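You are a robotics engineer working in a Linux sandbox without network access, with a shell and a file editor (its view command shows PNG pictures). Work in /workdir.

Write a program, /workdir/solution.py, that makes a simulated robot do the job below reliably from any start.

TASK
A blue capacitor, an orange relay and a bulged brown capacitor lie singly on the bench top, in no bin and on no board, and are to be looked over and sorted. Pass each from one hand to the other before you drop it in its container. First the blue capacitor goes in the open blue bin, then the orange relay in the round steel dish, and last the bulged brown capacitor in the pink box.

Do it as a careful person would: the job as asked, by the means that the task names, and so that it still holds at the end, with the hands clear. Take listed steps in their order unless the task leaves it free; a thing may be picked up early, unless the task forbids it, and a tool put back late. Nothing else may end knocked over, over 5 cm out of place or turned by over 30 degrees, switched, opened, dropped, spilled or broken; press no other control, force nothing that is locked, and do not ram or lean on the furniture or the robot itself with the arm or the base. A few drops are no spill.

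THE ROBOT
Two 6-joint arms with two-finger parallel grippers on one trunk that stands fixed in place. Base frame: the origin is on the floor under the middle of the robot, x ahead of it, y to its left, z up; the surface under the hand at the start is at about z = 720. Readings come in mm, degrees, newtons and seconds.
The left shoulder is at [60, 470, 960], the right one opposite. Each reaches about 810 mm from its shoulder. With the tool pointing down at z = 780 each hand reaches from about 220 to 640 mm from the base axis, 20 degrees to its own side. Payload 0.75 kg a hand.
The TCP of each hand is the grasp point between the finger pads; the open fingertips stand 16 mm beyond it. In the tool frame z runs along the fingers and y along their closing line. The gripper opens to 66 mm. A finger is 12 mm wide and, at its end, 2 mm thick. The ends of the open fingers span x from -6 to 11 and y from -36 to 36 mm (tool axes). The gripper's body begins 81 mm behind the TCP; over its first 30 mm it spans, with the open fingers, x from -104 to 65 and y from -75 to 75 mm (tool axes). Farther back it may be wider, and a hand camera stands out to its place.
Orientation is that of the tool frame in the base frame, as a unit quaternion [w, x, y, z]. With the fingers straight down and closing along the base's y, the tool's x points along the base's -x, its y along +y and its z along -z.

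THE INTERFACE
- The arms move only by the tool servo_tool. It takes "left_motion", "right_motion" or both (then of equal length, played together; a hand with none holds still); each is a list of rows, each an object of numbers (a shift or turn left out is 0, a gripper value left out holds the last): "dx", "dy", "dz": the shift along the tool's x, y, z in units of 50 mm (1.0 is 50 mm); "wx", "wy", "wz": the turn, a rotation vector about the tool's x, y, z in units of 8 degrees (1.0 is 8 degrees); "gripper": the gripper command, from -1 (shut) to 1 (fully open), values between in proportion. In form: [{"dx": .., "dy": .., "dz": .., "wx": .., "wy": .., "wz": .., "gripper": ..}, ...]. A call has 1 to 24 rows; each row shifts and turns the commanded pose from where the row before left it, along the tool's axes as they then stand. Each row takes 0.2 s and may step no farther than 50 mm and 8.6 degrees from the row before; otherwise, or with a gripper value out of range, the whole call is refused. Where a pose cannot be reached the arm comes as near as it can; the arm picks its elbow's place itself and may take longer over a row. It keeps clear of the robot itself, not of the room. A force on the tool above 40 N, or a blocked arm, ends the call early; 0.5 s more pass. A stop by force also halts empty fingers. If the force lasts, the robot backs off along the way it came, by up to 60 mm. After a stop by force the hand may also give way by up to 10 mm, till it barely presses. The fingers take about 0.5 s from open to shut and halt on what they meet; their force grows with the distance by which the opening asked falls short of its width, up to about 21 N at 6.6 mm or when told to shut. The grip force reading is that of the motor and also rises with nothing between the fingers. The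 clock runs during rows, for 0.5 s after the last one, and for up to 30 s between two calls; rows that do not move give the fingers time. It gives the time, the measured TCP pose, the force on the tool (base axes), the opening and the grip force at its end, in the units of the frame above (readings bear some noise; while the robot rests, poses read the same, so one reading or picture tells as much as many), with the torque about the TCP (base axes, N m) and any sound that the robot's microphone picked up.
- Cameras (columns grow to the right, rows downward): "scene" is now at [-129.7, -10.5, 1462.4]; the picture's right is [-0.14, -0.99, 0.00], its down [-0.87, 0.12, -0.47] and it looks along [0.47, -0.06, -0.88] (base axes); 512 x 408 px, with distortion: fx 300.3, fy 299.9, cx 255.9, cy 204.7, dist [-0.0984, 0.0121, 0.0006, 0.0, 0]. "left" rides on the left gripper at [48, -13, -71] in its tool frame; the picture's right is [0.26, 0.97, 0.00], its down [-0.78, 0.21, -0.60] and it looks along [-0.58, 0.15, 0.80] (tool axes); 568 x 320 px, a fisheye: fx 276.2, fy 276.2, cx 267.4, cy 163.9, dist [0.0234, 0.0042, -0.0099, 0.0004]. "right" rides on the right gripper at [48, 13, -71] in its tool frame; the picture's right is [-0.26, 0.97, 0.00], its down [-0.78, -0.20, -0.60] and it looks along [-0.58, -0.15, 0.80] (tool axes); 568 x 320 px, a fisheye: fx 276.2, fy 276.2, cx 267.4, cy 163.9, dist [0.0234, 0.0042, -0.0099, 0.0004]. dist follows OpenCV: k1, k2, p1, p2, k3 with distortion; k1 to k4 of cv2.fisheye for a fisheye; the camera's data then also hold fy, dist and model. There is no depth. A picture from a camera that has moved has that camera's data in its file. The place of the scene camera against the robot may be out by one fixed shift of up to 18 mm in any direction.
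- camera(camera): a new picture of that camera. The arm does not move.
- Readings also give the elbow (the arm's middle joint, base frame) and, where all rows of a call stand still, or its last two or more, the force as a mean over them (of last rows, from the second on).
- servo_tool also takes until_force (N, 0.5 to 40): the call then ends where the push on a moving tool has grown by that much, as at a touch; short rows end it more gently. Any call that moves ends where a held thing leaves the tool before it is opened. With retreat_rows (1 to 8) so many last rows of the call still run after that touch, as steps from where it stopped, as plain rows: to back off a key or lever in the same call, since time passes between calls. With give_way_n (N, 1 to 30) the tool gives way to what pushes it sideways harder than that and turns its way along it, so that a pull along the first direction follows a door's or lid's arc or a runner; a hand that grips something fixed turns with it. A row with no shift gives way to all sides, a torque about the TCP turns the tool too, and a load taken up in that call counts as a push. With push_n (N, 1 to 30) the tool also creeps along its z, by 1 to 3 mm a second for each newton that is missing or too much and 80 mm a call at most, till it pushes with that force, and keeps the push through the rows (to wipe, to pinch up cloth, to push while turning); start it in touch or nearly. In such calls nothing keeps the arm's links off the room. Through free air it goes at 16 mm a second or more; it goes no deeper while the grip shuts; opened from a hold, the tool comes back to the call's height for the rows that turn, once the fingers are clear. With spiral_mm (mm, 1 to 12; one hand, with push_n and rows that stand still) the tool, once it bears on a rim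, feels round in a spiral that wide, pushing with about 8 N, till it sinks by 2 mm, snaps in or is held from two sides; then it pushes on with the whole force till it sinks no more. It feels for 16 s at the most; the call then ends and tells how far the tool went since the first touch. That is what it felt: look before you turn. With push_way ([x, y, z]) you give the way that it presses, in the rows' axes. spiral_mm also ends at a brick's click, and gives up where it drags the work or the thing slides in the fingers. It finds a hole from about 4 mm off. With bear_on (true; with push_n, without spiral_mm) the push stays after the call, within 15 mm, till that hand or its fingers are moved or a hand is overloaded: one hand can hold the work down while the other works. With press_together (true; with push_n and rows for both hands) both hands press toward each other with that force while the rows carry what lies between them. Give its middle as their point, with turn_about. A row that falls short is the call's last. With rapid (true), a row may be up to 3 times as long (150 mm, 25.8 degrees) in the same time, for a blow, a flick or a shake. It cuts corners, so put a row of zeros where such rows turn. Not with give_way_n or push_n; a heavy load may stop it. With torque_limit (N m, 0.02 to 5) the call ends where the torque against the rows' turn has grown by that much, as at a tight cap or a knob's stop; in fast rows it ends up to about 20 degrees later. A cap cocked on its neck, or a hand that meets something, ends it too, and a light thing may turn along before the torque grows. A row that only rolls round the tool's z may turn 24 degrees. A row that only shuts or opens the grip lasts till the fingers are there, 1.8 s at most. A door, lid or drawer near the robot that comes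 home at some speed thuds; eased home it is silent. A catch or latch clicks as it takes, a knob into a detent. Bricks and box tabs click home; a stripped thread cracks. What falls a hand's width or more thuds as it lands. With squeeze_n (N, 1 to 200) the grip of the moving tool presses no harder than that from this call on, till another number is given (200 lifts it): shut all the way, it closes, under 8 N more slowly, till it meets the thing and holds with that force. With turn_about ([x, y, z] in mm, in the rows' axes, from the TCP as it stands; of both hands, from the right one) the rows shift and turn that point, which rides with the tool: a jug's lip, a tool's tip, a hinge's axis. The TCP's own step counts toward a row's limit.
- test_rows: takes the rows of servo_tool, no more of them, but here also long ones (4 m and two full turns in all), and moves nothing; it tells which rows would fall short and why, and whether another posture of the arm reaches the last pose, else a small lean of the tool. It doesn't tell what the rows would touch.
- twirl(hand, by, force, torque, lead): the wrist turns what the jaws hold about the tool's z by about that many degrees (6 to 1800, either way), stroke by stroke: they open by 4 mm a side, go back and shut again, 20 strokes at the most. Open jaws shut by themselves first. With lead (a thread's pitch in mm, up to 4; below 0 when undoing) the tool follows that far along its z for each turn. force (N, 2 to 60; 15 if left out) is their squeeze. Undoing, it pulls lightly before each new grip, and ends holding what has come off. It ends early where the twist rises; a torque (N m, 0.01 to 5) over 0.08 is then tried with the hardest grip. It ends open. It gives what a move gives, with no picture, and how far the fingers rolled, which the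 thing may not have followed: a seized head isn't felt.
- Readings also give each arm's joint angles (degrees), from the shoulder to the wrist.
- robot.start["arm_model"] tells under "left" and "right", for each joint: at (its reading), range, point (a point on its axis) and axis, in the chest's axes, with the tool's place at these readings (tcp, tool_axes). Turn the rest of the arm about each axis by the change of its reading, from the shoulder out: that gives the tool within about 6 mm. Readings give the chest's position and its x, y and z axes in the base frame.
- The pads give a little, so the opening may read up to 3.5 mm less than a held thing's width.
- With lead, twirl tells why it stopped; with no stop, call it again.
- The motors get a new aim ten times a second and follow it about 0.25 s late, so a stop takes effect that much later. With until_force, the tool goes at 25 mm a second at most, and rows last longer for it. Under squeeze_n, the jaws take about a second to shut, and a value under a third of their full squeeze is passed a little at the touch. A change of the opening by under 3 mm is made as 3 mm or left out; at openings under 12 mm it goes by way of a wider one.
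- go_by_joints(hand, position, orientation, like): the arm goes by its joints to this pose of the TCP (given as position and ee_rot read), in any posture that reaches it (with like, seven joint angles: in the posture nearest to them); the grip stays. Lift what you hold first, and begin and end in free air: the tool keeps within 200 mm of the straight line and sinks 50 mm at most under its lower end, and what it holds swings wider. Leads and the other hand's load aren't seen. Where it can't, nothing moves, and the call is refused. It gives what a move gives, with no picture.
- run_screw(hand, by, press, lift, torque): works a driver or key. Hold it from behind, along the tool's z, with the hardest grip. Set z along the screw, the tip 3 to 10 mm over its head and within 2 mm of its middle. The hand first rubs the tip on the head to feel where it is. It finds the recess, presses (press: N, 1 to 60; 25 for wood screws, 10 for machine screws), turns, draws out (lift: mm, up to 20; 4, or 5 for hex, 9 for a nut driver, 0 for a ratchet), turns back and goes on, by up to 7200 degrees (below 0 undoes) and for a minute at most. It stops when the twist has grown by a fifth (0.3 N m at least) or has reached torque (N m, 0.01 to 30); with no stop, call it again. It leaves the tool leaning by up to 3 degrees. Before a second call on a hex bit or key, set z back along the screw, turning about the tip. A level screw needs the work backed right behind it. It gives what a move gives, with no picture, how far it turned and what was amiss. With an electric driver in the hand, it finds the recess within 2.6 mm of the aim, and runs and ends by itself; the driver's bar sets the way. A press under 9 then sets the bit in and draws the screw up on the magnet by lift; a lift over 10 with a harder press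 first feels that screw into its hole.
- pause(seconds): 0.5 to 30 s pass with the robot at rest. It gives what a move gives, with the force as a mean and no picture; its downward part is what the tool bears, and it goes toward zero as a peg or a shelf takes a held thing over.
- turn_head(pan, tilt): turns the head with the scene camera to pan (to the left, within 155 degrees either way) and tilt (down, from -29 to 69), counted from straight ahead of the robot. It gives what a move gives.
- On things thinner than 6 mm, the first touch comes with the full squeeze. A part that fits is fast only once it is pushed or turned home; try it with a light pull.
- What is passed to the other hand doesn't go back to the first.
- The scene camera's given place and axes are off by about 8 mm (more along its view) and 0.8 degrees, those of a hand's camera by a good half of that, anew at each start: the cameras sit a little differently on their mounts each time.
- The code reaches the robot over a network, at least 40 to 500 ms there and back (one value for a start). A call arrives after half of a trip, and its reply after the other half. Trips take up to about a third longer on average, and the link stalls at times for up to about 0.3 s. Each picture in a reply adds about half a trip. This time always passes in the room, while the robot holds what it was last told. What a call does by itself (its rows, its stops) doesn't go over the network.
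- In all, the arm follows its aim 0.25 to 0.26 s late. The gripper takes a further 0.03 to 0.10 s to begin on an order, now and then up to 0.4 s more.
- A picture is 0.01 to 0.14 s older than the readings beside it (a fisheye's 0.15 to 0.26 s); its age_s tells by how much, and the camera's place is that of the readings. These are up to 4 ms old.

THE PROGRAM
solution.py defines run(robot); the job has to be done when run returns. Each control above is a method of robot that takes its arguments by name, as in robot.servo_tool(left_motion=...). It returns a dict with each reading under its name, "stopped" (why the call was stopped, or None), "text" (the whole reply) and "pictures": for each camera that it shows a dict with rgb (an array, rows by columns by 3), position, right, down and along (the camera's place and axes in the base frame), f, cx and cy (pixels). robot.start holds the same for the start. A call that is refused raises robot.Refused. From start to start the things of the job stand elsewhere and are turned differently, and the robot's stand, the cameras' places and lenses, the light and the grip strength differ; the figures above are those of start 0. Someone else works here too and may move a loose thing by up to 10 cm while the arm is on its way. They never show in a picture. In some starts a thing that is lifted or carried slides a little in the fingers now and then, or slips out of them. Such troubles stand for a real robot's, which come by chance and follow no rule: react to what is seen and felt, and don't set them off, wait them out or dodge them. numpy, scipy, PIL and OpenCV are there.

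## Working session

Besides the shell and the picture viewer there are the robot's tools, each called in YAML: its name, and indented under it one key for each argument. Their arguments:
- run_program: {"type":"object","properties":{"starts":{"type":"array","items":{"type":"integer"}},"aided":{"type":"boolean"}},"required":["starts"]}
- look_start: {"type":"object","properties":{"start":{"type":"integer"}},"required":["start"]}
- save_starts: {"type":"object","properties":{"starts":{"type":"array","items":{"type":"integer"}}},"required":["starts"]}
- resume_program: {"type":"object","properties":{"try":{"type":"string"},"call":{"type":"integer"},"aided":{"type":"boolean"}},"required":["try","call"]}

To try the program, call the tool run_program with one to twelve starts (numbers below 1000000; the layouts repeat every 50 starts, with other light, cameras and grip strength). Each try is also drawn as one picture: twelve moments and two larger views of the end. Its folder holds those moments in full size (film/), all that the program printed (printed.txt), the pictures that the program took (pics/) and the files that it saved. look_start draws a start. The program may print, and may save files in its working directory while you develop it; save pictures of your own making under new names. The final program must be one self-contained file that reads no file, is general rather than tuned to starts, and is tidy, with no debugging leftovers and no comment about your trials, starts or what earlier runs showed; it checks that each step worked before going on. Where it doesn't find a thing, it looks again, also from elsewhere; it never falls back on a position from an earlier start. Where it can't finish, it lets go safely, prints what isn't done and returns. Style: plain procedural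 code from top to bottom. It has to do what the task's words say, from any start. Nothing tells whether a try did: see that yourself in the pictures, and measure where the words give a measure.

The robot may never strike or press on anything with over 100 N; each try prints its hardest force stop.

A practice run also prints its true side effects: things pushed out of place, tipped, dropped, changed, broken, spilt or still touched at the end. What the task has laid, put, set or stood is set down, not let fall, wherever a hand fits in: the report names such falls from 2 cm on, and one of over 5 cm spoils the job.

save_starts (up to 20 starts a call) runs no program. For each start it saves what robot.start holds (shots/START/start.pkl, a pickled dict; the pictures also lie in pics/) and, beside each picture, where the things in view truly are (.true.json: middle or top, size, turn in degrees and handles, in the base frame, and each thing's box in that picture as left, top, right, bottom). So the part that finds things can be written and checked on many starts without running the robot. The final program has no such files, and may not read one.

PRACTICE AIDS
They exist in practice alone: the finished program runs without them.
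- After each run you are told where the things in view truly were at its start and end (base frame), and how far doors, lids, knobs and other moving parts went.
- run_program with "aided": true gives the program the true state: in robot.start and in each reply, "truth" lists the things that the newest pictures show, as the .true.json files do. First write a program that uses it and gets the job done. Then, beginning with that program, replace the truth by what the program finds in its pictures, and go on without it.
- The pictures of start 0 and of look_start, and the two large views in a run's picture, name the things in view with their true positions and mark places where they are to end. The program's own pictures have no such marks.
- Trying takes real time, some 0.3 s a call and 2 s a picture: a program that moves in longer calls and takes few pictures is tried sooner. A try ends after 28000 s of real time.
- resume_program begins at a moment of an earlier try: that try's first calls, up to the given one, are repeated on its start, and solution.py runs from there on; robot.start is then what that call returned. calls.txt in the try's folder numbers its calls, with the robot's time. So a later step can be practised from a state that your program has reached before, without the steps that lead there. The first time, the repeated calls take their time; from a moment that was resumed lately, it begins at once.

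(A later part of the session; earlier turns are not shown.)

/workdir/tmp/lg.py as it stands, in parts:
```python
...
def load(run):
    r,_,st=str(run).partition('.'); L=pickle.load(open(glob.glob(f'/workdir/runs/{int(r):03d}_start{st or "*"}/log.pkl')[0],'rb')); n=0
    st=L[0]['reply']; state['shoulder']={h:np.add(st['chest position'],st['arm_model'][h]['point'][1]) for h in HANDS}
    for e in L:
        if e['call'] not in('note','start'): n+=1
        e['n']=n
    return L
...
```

View /workdir/runs/033_start44/film.png

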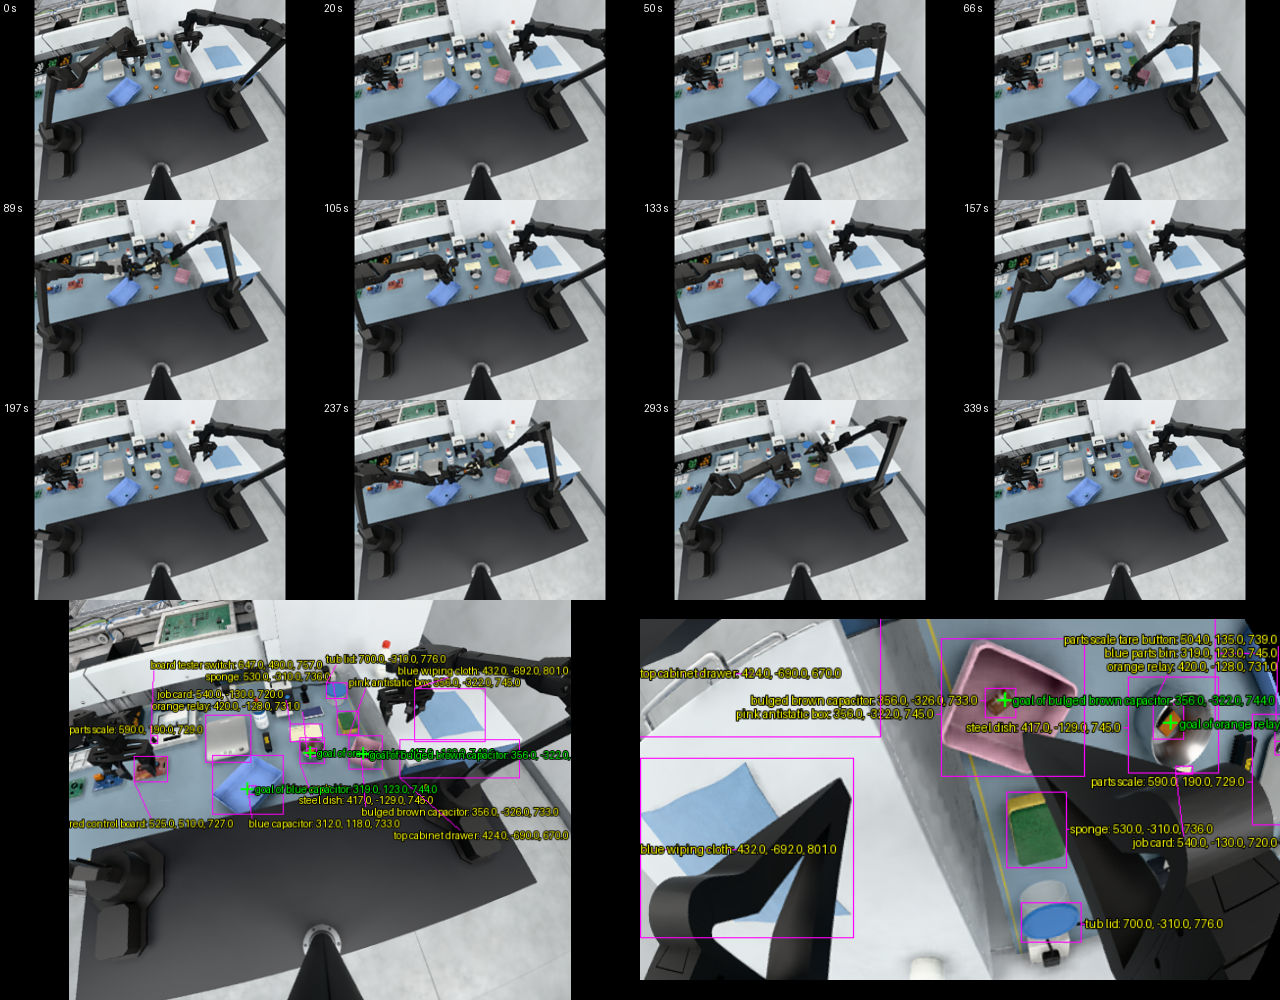

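View /workdir/runs/033_start47/film.png

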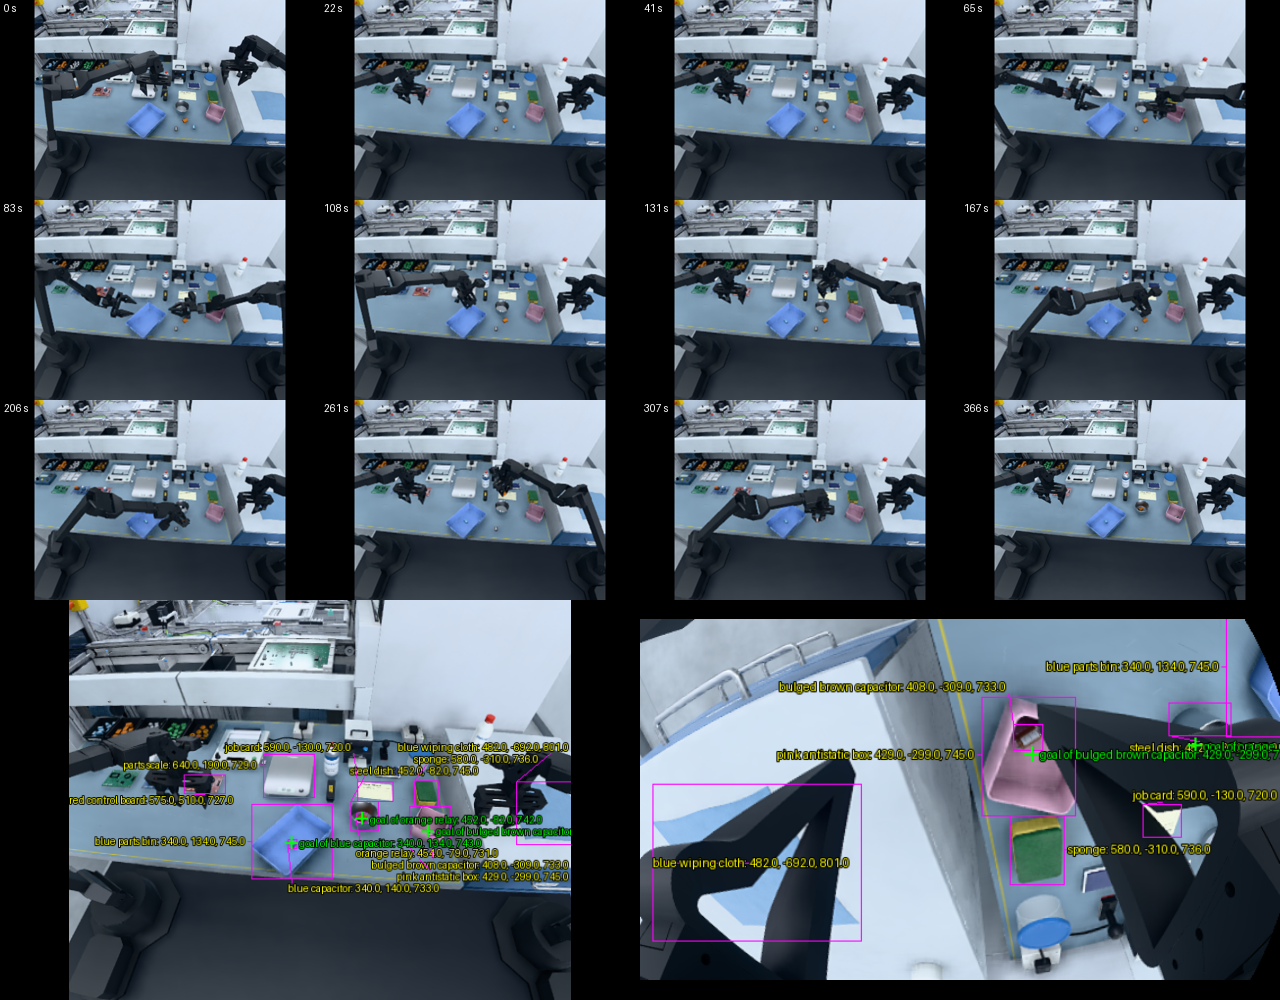

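View /workdir/runs/033_start48/film.png

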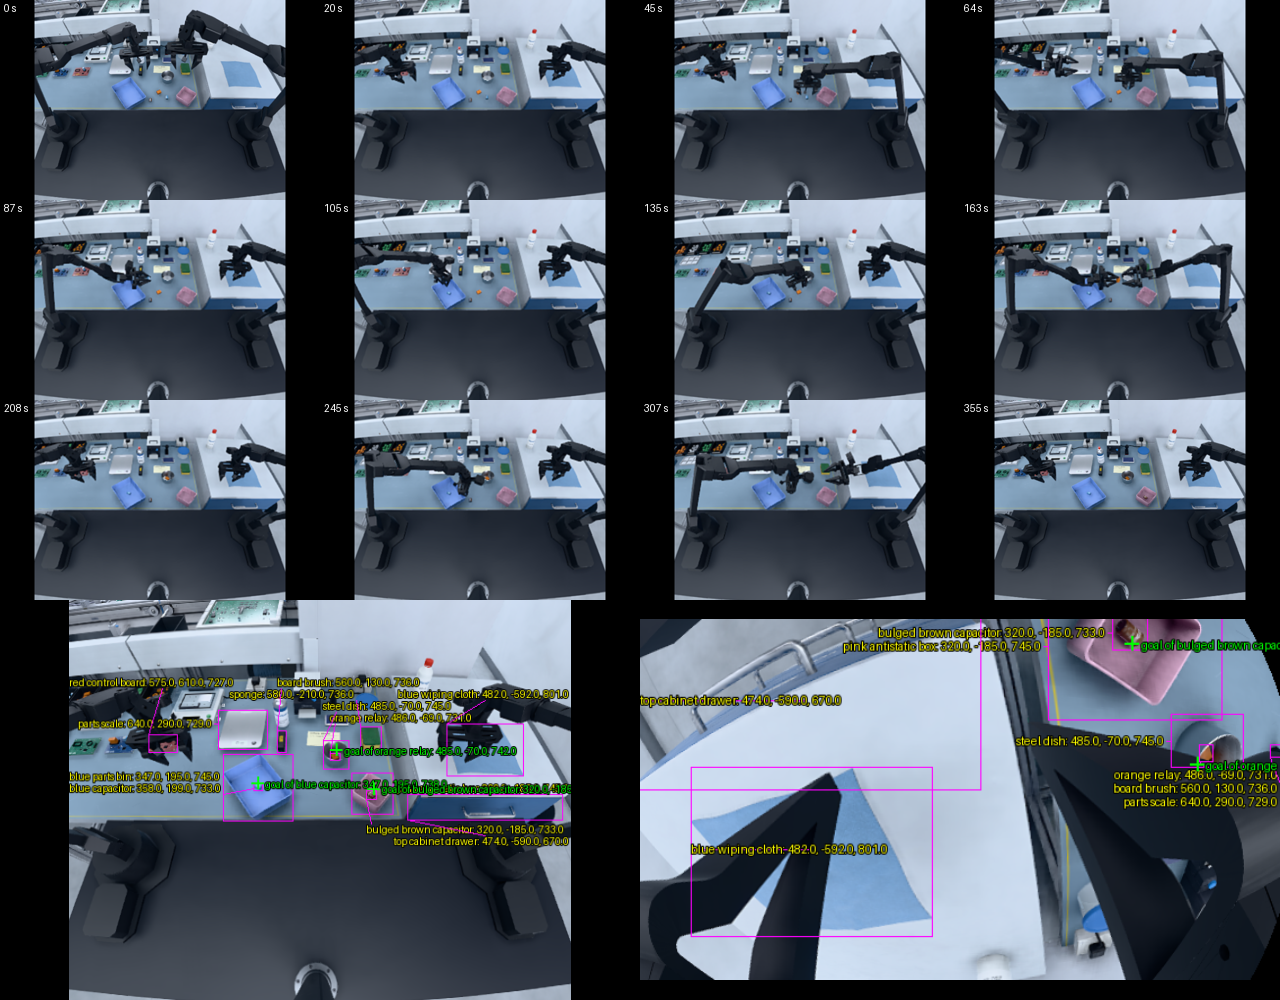

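```bash
cd /workdir && sed -n '895,1244p' solution.py
```

```text
def choose_grasp(hand, name):
    return min(grasps(hand, name, (-20, -10, 0, 10, 20)), key=lambda grasp: grasp["cost"], default=None)


def ease(hand, name, place):
    """How well a hand could get at a part that lay here."""
    return min(room_round(place[None], name), 70) - max(0, apart(place, state["shoulder"][hand]) - 520)


def choose_nudge(hand, name, picker):
    """A grasp whose open fingers can slide the part along their closing line to where it is easier to pick."""
    part = state["parts"][name]
    nudges = []
    for grasp in grasps(hand, name, (-30, -15, 0, 15, 30, 44)):
        tip, axes = grasp_pose(part, grasp)
        for way in np.outer((-60, -30, 30, 60), axes[:, 1]):
            gain = ease(picker, name, part["place"] + way) - ease(picker, name, part["place"])
            if gain > 8 and reachable(hand, tip + way, axes):
                nudges.append(dict(grasp, way=way, cost=grasp["cost"] - 0.4 * gain))
    for grasp in sorted(nudges, key=lambda grasp: grasp["cost"]):
        tip, axes = grasp_pose(part, grasp)
        if all(room_for(name, grasp, tip + share * grasp["way"], axes) > -2 for share in (1, 0.75, 0.5, 0.25)):
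            return grasp
    return None


def hover(hand, name, choose):
    """Hangs the hand over a part, lined up for a grasp that a look from there bears out; gives that grasp."""
    seen = False
    for _ in range(7):
        grasp = choose(hand, name)
        if grasp is None or seen and grasp["lined_up"]:
            return grasp
        travel(hand, *above(*grasp_pose(state["parts"][name], grasp), HOVER))
        view = look(hand)
        seen = name in note_things(view) or seen_again(view, name, -0.2)
        if not (seen or search(name, [hand])):
            break
    return None


def descend(hand, name, grasp):
    """Lowers the open fingers round a part in steps, looking at each whether it is still where it was."""
    tip, axes = grasp_pose(state["parts"][name], grasp)
    for height, leeway in ((50, 12), (19, 8)):
        if not settle(hand, *above(tip, axes, height), within=2.5, stride=15.0, tries=3):
            return False
        if not seen_again(look(hand), name, min(0.2, state["parts"][name].get("quality", 0) - 0.3)):
            return False
        part = state["parts"][name]
        if apart(grasp_pose(part, grasp)[0], tip) > leeway or width_along(part, axes[:, 1]) > grasp["width"] + 8:
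            return False
        tip, axes = grasp_pose(part, grasp)
    return lower(hand, tip, axes)


def lower(hand, tip, axes):
    """Goes down to a pose, but eases off if the fingers touch down just short of it."""
    goal = tip
    for attempt in range(3):
        if not move(hand, goal, axes, stride=10.0):
            return False
        reached = tool_pose(hand)[0]
        if state["reading"][hand + "_wrist_force"][2] > 14:
            move(hand, at_height(tip, reached[2] + 1), axes)
            break
        goal = at_height(tip, max(tip[2], reached[2] - 1.5))
        if np.linalg.norm(reached - goal) < 2.2 and (attempt or reached[2] < tip[2] + 3):
            break
    return apart(reached, tip) < 5 and reached[2] < tip[2] + 12


def note_held(hand, part):
    """Remembers how a part sits in the fingers that have just centred and squared it."""
    tip, axes = tool_pose(hand)
    own_axes = axes.T @ part["axes"]
    gripped = np.abs(own_axes[1]).argmax()
    squaring = turn(np.cross(own_axes[:, gripped] * np.sign(own_axes[1, gripped]), [0, 1, 0]))
    place = axes.T @ (part["place"] - tip) * [1, 0, 1]
    state["held"] = dict(hand=hand, shape=part["shape"], place=place, axes=squaring @ own_axes)


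def held_part(hand):
    tip, axes = tool_pose(hand)
    held = state["held"]
    return dict(held, place=tip + axes @ held["place"], axes=axes @ held["axes"])


def straddle(hand, name, choose):
    """Gets the open fingers down on either side of a part; gives the grasp, or None."""
    park(OTHER[hand])
    for _ in range(4):
        grasp = hover(hand, name, choose)
        if grasp is None:
            return None
        grip(hand, grasp["width"] + grasp["spare"])
        if descend(hand, name, grasp):
            return grasp
        withdraw(hand)
    return None


def withdraw(hand):
    rise(hand)
    grip(hand, WIDE)


def pick(hand, name):
    """Picks a part up; gives the grasp, or None."""
    grasp = straddle(hand, name, choose_grasp)
    if grasp is None:
        return None
    part = state["parts"][name]
    width = part["shape"]["size"][np.abs(tool_pose(hand)[1][:, 1] @ part["axes"]).argmax()]
    grip(hand, 0)
    if holding(hand) and abs(opening(hand) + 1.5 - width) < 7:
        note_held(hand, part)
        state["lifted"].add(name)
        rise(hand)
        return grasp if holding(hand) else None
    grip(hand, grasp["width"] + grasp["spare"])
    withdraw(hand)
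    return None


def nudge(picker, name):
    """Slides a part, without taking hold of it, toward where a hand can pick it up."""
    choose = partial(choose_nudge, picker=picker)
    hand = OTHER[picker] if choose(OTHER[picker], name) else picker
    grasp = straddle(hand, name, choose)
    if grasp:
        tip, axes = grasp_pose(state["parts"][name], grasp)
        move(hand, tip + grasp["way"] + 5 * UP, axes, stride=6.0)
        move(hand, tool_pose(hand)[0] - 4 * unit(grasp["way"]), axes)
        state["parts"][name]["place"] = state["parts"][name]["place"] + grasp["way"]
        withdraw(hand)


# ---------------------------------------------------------------- passing

def passing_axes(giver, tilt, swivel):
    """The two hands' axes face to face, dipping a little, with the fingers crossed and the taker's camera below."""
    frames = []
    for hand in (giver, OTHER[giver]):
        along = turn([SIDE[hand] * np.radians(12), 0, 0]) @ [0, -SIDE[hand], 0]
        closing = -SIDE[hand] * UP if hand == giver else [SIDE[hand], 0, 0]
        frames.append(turn(swivel * UP) @ tool_axes(along, np.array(closing)))
    return frames[0] @ turn([0, tilt, 0]), frames[1]


def free_spot(name, near):
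    """A place on the mat, close to this one, that is well away from the containers and the other parts."""
    spots = (near + level_grid((0.0, -60.0), (41.0, 61.0), 20, 0.0)).reshape(-1, 3)
    spots = [spot for spot in spots if container_at(spot) is None] or [near]
    return max(spots, key=lambda spot: min(room_round(spot[None], name), 60) - 0.3 * apart(spot, near))


def hand_over(giver, name, grasp):
    """Passes the held part to the other hand, which feels its way in by its camera."""
    taker = OTHER[giver]
    middle = at_height(free_spot(name, MIDDLE), PASSING_Z)
    for swivel in np.radians([0, 10, -10, 20, -20, 30, -30]):
        giver_axes, axes = passing_axes(giver, grasp["tilt"], swivel)
        approach = middle, middle - 120 * axes[:, 2]
        if reachable(giver, middle, giver_axes) and all(reachable(taker, tip, axes) for tip in approach):
            break
    else:
        return False
    move(taker, middle - 150 * axes[:, 2] + 40 * UP, axes)
    travel(giver, middle + 25 * UP, giver_axes)
    if not (holding(giver) and settle(giver, middle, giver_axes, within=5)):
        return False
    for _ in range(3):
        part = reach_in(taker, name, axes)
        if part:
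            grip(taker, 0)
            if holding(taker) and abs(opening(taker) + 2 - width_along(part, axes[:, 1])) < 8:
                note_held(taker, part)
                grip(giver, WIDE)
                draw_back(giver)
                return True
            grip(taker, WIDE)
        draw_back(taker)
        if not holding(giver):
            break
    return False


def reach_in(taker, name, axes):
    """Brings the open fingers round the part in the other hand; gives that part as last seen, or None."""
    part = expected = held_part(OTHER[taker])
    for back, doubt in ((90, 40), (45, 12), (20, 8)):
        if not (settle(taker, *above(part["place"], axes, back), within=3) and holding(OTHER[taker])):
            return None
        part = find_held(look(taker), name, dict(expected, place=part["place"]), doubt)
        if part is None:
            return None
    arrived = settle(taker, part["place"] + 11 * axes[:, 2], axes, stride=12.0, tries=3)
    return part if arrived and holding(OTHER[taker]) else None


def draw_back(hand):
    tip, axes = tool_pose(hand)
    move(hand, tip - 80 * axes[:, 2], axes)


# ---------------------------------------------------------------- putting down

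def placing_pose(hand, place, floor, swivel=0.0):
    """The pose that holds the part just above a floor, with the fingers centred over this place at rim height.

    A hand that has to lean far to get there stays higher, to keep off the rim.
    """
    held = state["held"]
    for axes in leaning_outward(hand, place, swivel):
        below = width_along(held, axes[2]) / 2 - axes[2] @ held["place"]
        tip_z = floor + 6 + max(below, 0) + max(0, 120 * (0.92 + axes[2, 2]))
        tip = at_height(place, RIM_Z - 10) + axes[:, 2] * (tip_z - RIM_Z + 10) / axes[2, 2]
        if reachable(hand, tip, axes) and reachable(hand, tip - 100 * axes[:, 2], axes):
            return tip, axes
    return None


def just_over(tip, axes):
    """The pose drawn back along the fingers until they and their load clear a container's rim."""
    return tip + axes[:, 2] * (RIM_Z + 17 - tip[2]) / axes[2, 2], axes


def release(hand, name, tip, axes):
    """Lowers the held part to a pose, opens the fingers just enough and draws them out."""
    arrived = lower(hand, tip, axes)
    if holding(hand):
        state["parts"][name] = held_part(hand)
        if arrived or tool_pose(hand)[0][2] < tip[2] + 10:
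            grip(hand, opening(hand) + 8)
            withdraw(hand)
            state["held"] = None
            return True
    rise(hand)
    return False


def put_in(hand, name, container):
    """Carries the held part over its container, looks that it is centred there, and sets it in."""
    for attempt in range(5):
        if not (holding(hand) and locate(container, [hand])):
            return False
        place = state["containers"][container]["place"]
        pose = placing_pose(hand, place, FLOOR_Z)
        if pose is None:
            continue
        travel(hand, *just_over(*pose))
        sight = find_container(look(hand), container)
        if sight:
            state["containers"][container] = sight
            pose = placing_pose(hand, sight["place"], FLOOR_Z)
        confirmed = apart(sight["place"], place) < 15 + 5 * attempt if sight else attempt > 0
        if confirmed and pose and holding(hand):
            settle(hand, *just_over(*pose), within=2.5, tries=3)
            if release(hand, name, *pose):
                return True
    return False


def set_down(hand, name):
    """Lays the held part on a free spot of the mat that both hands can reach."""
    park(OTHER[hand])
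    travel(hand, *wide_views(hand)[0])
    note_things(look(hand))
    spots = (MIDDLE + level_grid((-40.0, -120.0), (61.0, 121.0), 20, 0.0)).reshape(-1, 3)
    poses = [placing_pose(hand, spot, BENCH_Z - 2, swivel)
             for spot in spots if container_at(spot) is None for swivel in np.radians([0, 45, 90, -45])]

    def merit(pose):
        room = room_round(pose[0] + (hand_points(45) - TIP) @ pose[1].T, name)
        return min(room, 25) - 0.05 * apart(pose[0], MIDDLE)

    if any(poses):
        tip, axes = max(filter(None, poses), key=merit)
        travel(hand, tip - 70 * axes[:, 2], axes)
        release(hand, name, tip, axes)


# ---------------------------------------------------------------- the job

def sort_part(name, container):
    """Passes a part to the hand nearer its container and sets it in; tells whether that was done."""
    if not locate(container, HANDS):
        return False
    taker = nearest_hand(state["containers"][container]["place"], HANDS)
    giver, passed, placed = OTHER[taker], False, False
    for attempt in range(9):
        # Once it has been passed, a part that gets away is the second hand's to pick up.
        hand = taker if passed else giver
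        if (attempt or name not in state["parts"]) and not search(name, (hand, OTHER[hand])):
            if placed:
                print("The %s was set in the %s, but does not show there now." % (name, container))
            return placed
        if passed and container_at(state["parts"][name]["place"]) == container:
            print("The %s is in the %s." % (name, container))
            return True
        grasp = pick(hand, name)
        if attempt and not (grasp or choose_grasp(hand, name)):
            nudge(hand, name)
        if grasp and not passed:
            passed = hand_over(giver, name, grasp)
        placed = bool(grasp) and passed and put_in(taker, name, container)
        empty_hands(name)
    return False


def empty_hands(name):
    """Sets down a part that is still held, and opens both hands."""
    for hand in HANDS:
        if state["held"] and holding(hand):
            set_down(hand, name)
    state["held"] = None
    for hand in HANDS:
        if opening(hand) < WIDE - 5:
            withdraw(hand)


def begin(robot):
    start = robot.start
    state.update(robot=robot, reading=start, held=None, lifted=set(), parts={}, containers={}, mount={}, mat={},
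                 aim={}, sag={}, shoulder={}, best_match=dict.fromkeys(CONTAINERS, 0.0),
                 ruled_out={name: [] for name in CONTAINERS})
    for hand in HANDS:
        state["shoulder"][hand] = np.add(start["chest position"], start["arm_model"][hand]["point"][1])
        state["aim"][hand] = tool_pose(hand)
        state["sag"][hand] = JOINT_SAG.copy()
        measure_mount(hand, start["pictures"][hand])
    for hand in HANDS:
        park(hand)
    for hand in HANDS:
        park(OTHER[hand])
        for pose in wide_views(hand)[:2]:
            travel(hand, *pose)
            note_things(look(hand))


def run(robot):
    begin(robot)
    jobs = list(JOBS)
    while jobs and sort_part(*jobs[0]):
        jobs.pop(0)
    for job in jobs:
        print("Not done: the %s is not known to be in the %s." % job)
    for hand in HANDS:
        park(hand)
```

```bash
cd /workdir && for d in runs/032_* runs/033_*; do echo "$d calls=$(wc -l < $d/calls.txt) pics=$(ls $d/pics/*.png | wc -l) last=$(tail -1 $d/calls.txt) seq=$(ls $d/pics/*.png | sed 's/.*_//; s/\.png//' | cut -c1 | tr -d '\n')"; done; ls runs/033_start44/pics | head -20; cat runs/033_start44/pics/$(ls runs/033_start44/pics | grep json | sed -n 8p)
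```

```text
runs/032_start30 calls=154 pics=37 last=154 252.9 s go_by_joints seq=lrsllrrlrrrllllllrrrrllllllrlllrrrrrr
runs/032_start31 calls=148 pics=37 last=148 249.3 s go_by_joints seq=lrsllrrlrrrlllllllrrrllllllrlllrrrrrr
runs/032_start32 calls=165 pics=40 last=165 271.5 s go_by_joints seq=lrsllrrlrrrrrrlllllllrrrllllllrlllrrrrrr
runs/032_start33 calls=155 pics=37 last=155 279.6 s go_by_joints seq=lrsllrrlrrrllllllrlllrrrrrrrlllrrrrrr
runs/032_start34 calls=157 pics=37 last=157 251.5 s go_by_joints seq=lrsllrrlrrrllllllrlllrrrrrrrlllrrrrrr
runs/032_start35 calls=156 pics=37 last=156 319.1 s go_by_joints seq=lrsllrrlrrrlllllllrrrllllllrlllrrrrrr
runs/032_start36 calls=147 pics=37 last=147 257.7 s go_by_joints seq=lrsllrrlrrrllllllrlllrrrrrrrlllrrrrrr
runs/032_start37 calls=147 pics=37 last=147 286.9 s go_by_joints seq=lrsllrrlrrrllllllrlllrrrrrrrlllrrrrrr
runs/032_start38 calls=153 pics=37 last=153 265.3 s go_by_joints seq=lrsllrrlrrrllllllrlllrrrrrrrlllrrrrrr
runs/032_start39 calls=170 pics=42 last=170 336.0 s go_by_joints seq=lrsllrrlrrrllllllrlllllllrrrrrrrllllrrrrrr
runs/033_start40 calls=159 pics=37 last=159 249.0 s go_by_joints seq=lrsllrrlrrrlllllllrrrllllllrlllrrrrrr
runs/033_start41 calls=156 pics=37 last=156 269.2 s go_by_joints seq=lrsllrrlrrrllllllrlllrrrrrrrlllrrrrrr
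runs/033_start42 calls=158 pics=39 last=158 285.1 s go_by_joints seq=lrsllrrlrrrrlllllllrrrrllllllrlllrrrrrr
runs/033_start43 calls=153 pics=38 last=153 245.5 s go_by_joints seq=lrsllrrlrrrllllllrlllrrrrrrrllllrrrrrr
runs/033_start44 calls=202 pics=54 last=202 339.1 s go_by_joints seq=lrsllrrlrrrrrlllllllllllllllllllllrlllrrrrrrrlllrrrrrr
runs/033_start45 calls=155 pics=38 last=155 238.2 s go_by_joints seq=lrsllrrlrrrllllllrlllrrrrrrrllllrrrrrr
runs/033_start46 calls=152 pics=37 last=152 259.2 s go_by_joints seq=lrsllrrlrrrllllllrlllrrrrrrrlllrrrrrr
runs/033_start47 calls=190 pics=49 last=190 365.5 s go_by_joints seq=lrsllrrlrrrllllllllllrlllllllllllrrrrrrrlllrrrrrr
runs/033_start48 calls=197 pics=53 last=197 355.2 s go_by_joints seq=lrsllrrlrrrllllllrlllrrrrrrrlllllllllllllllllllrrrrrr
runs/033_start49 calls=162 pics=37 last=162 271.3 s go_by_joints seq=lrsllrrlrrrllllllrlllrrrrrrrlllrrrrrr
000_left.json
000_left.png
000_right.json
000_right.png
000_scene.json
000_scene.png
008_left.json
008_left.png
010_left.json
010_left.png
015_right.json
015_right.png
018_right.json
018_right.png
023_left.json
023_left.png
029_right.json
029_right.png
033_right.json
033_right.png
{"position": [257.1, 162.2, 967.7], "right": [0.6504, 0.7595, 0.0019], "down": [0.6068, -0.5212, 0.6001], "along": [0.4567, -0.3891, -0.8], "f": 276.2, "cx": 267.4, "cy": 163.9, "fy": 276.2, "dist": [0.0234, 0.0042, -0.0099, 0.0004], "model": "fisheye", "age_s": 0.233}
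```

```bash
cd /workdir && mkdir -p review && cat > review/sheet.py <<'E'
import sys, glob, json, cv2, numpy as np
d, a, b, out = sys.argv[1], int(sys.argv[2]), int(sys.argv[3]), sys.argv[4]
fs = sorted(glob.glob(d + '/pics/*.png'))[a:b]
t = []
for f in fs:
    im = cv2.resize(cv2.imread(f), (398, 224))
    j = json.load(open(f[:-4] + '.json'))
    cv2.putText(im, f.split('/')[-1][:-4] + ' %d %d %d' % tuple(j['position']), (4, 16), 0, 0.5, (0, 255, 255), 1)
    t.append(im)
while len(t) % 4: t.append(np.zeros_like(t[0]))
cv2.imwrite(out, np.vstack([np.hstack(t[i:i + 4]) for i in range(0, len(t), 4)]))
E
python3 review/sheet.py runs/033_start44 16 36 review/s44.png
python3 review/sheet.py runs/033_start47 15 35 review/s47.png
python3 review/sheet.py runs/033_start48 28 48 review/s48.png
python3 review/sheet.py runs/032_start39 15 27 review/s39.png
```

```text
(no output)
```

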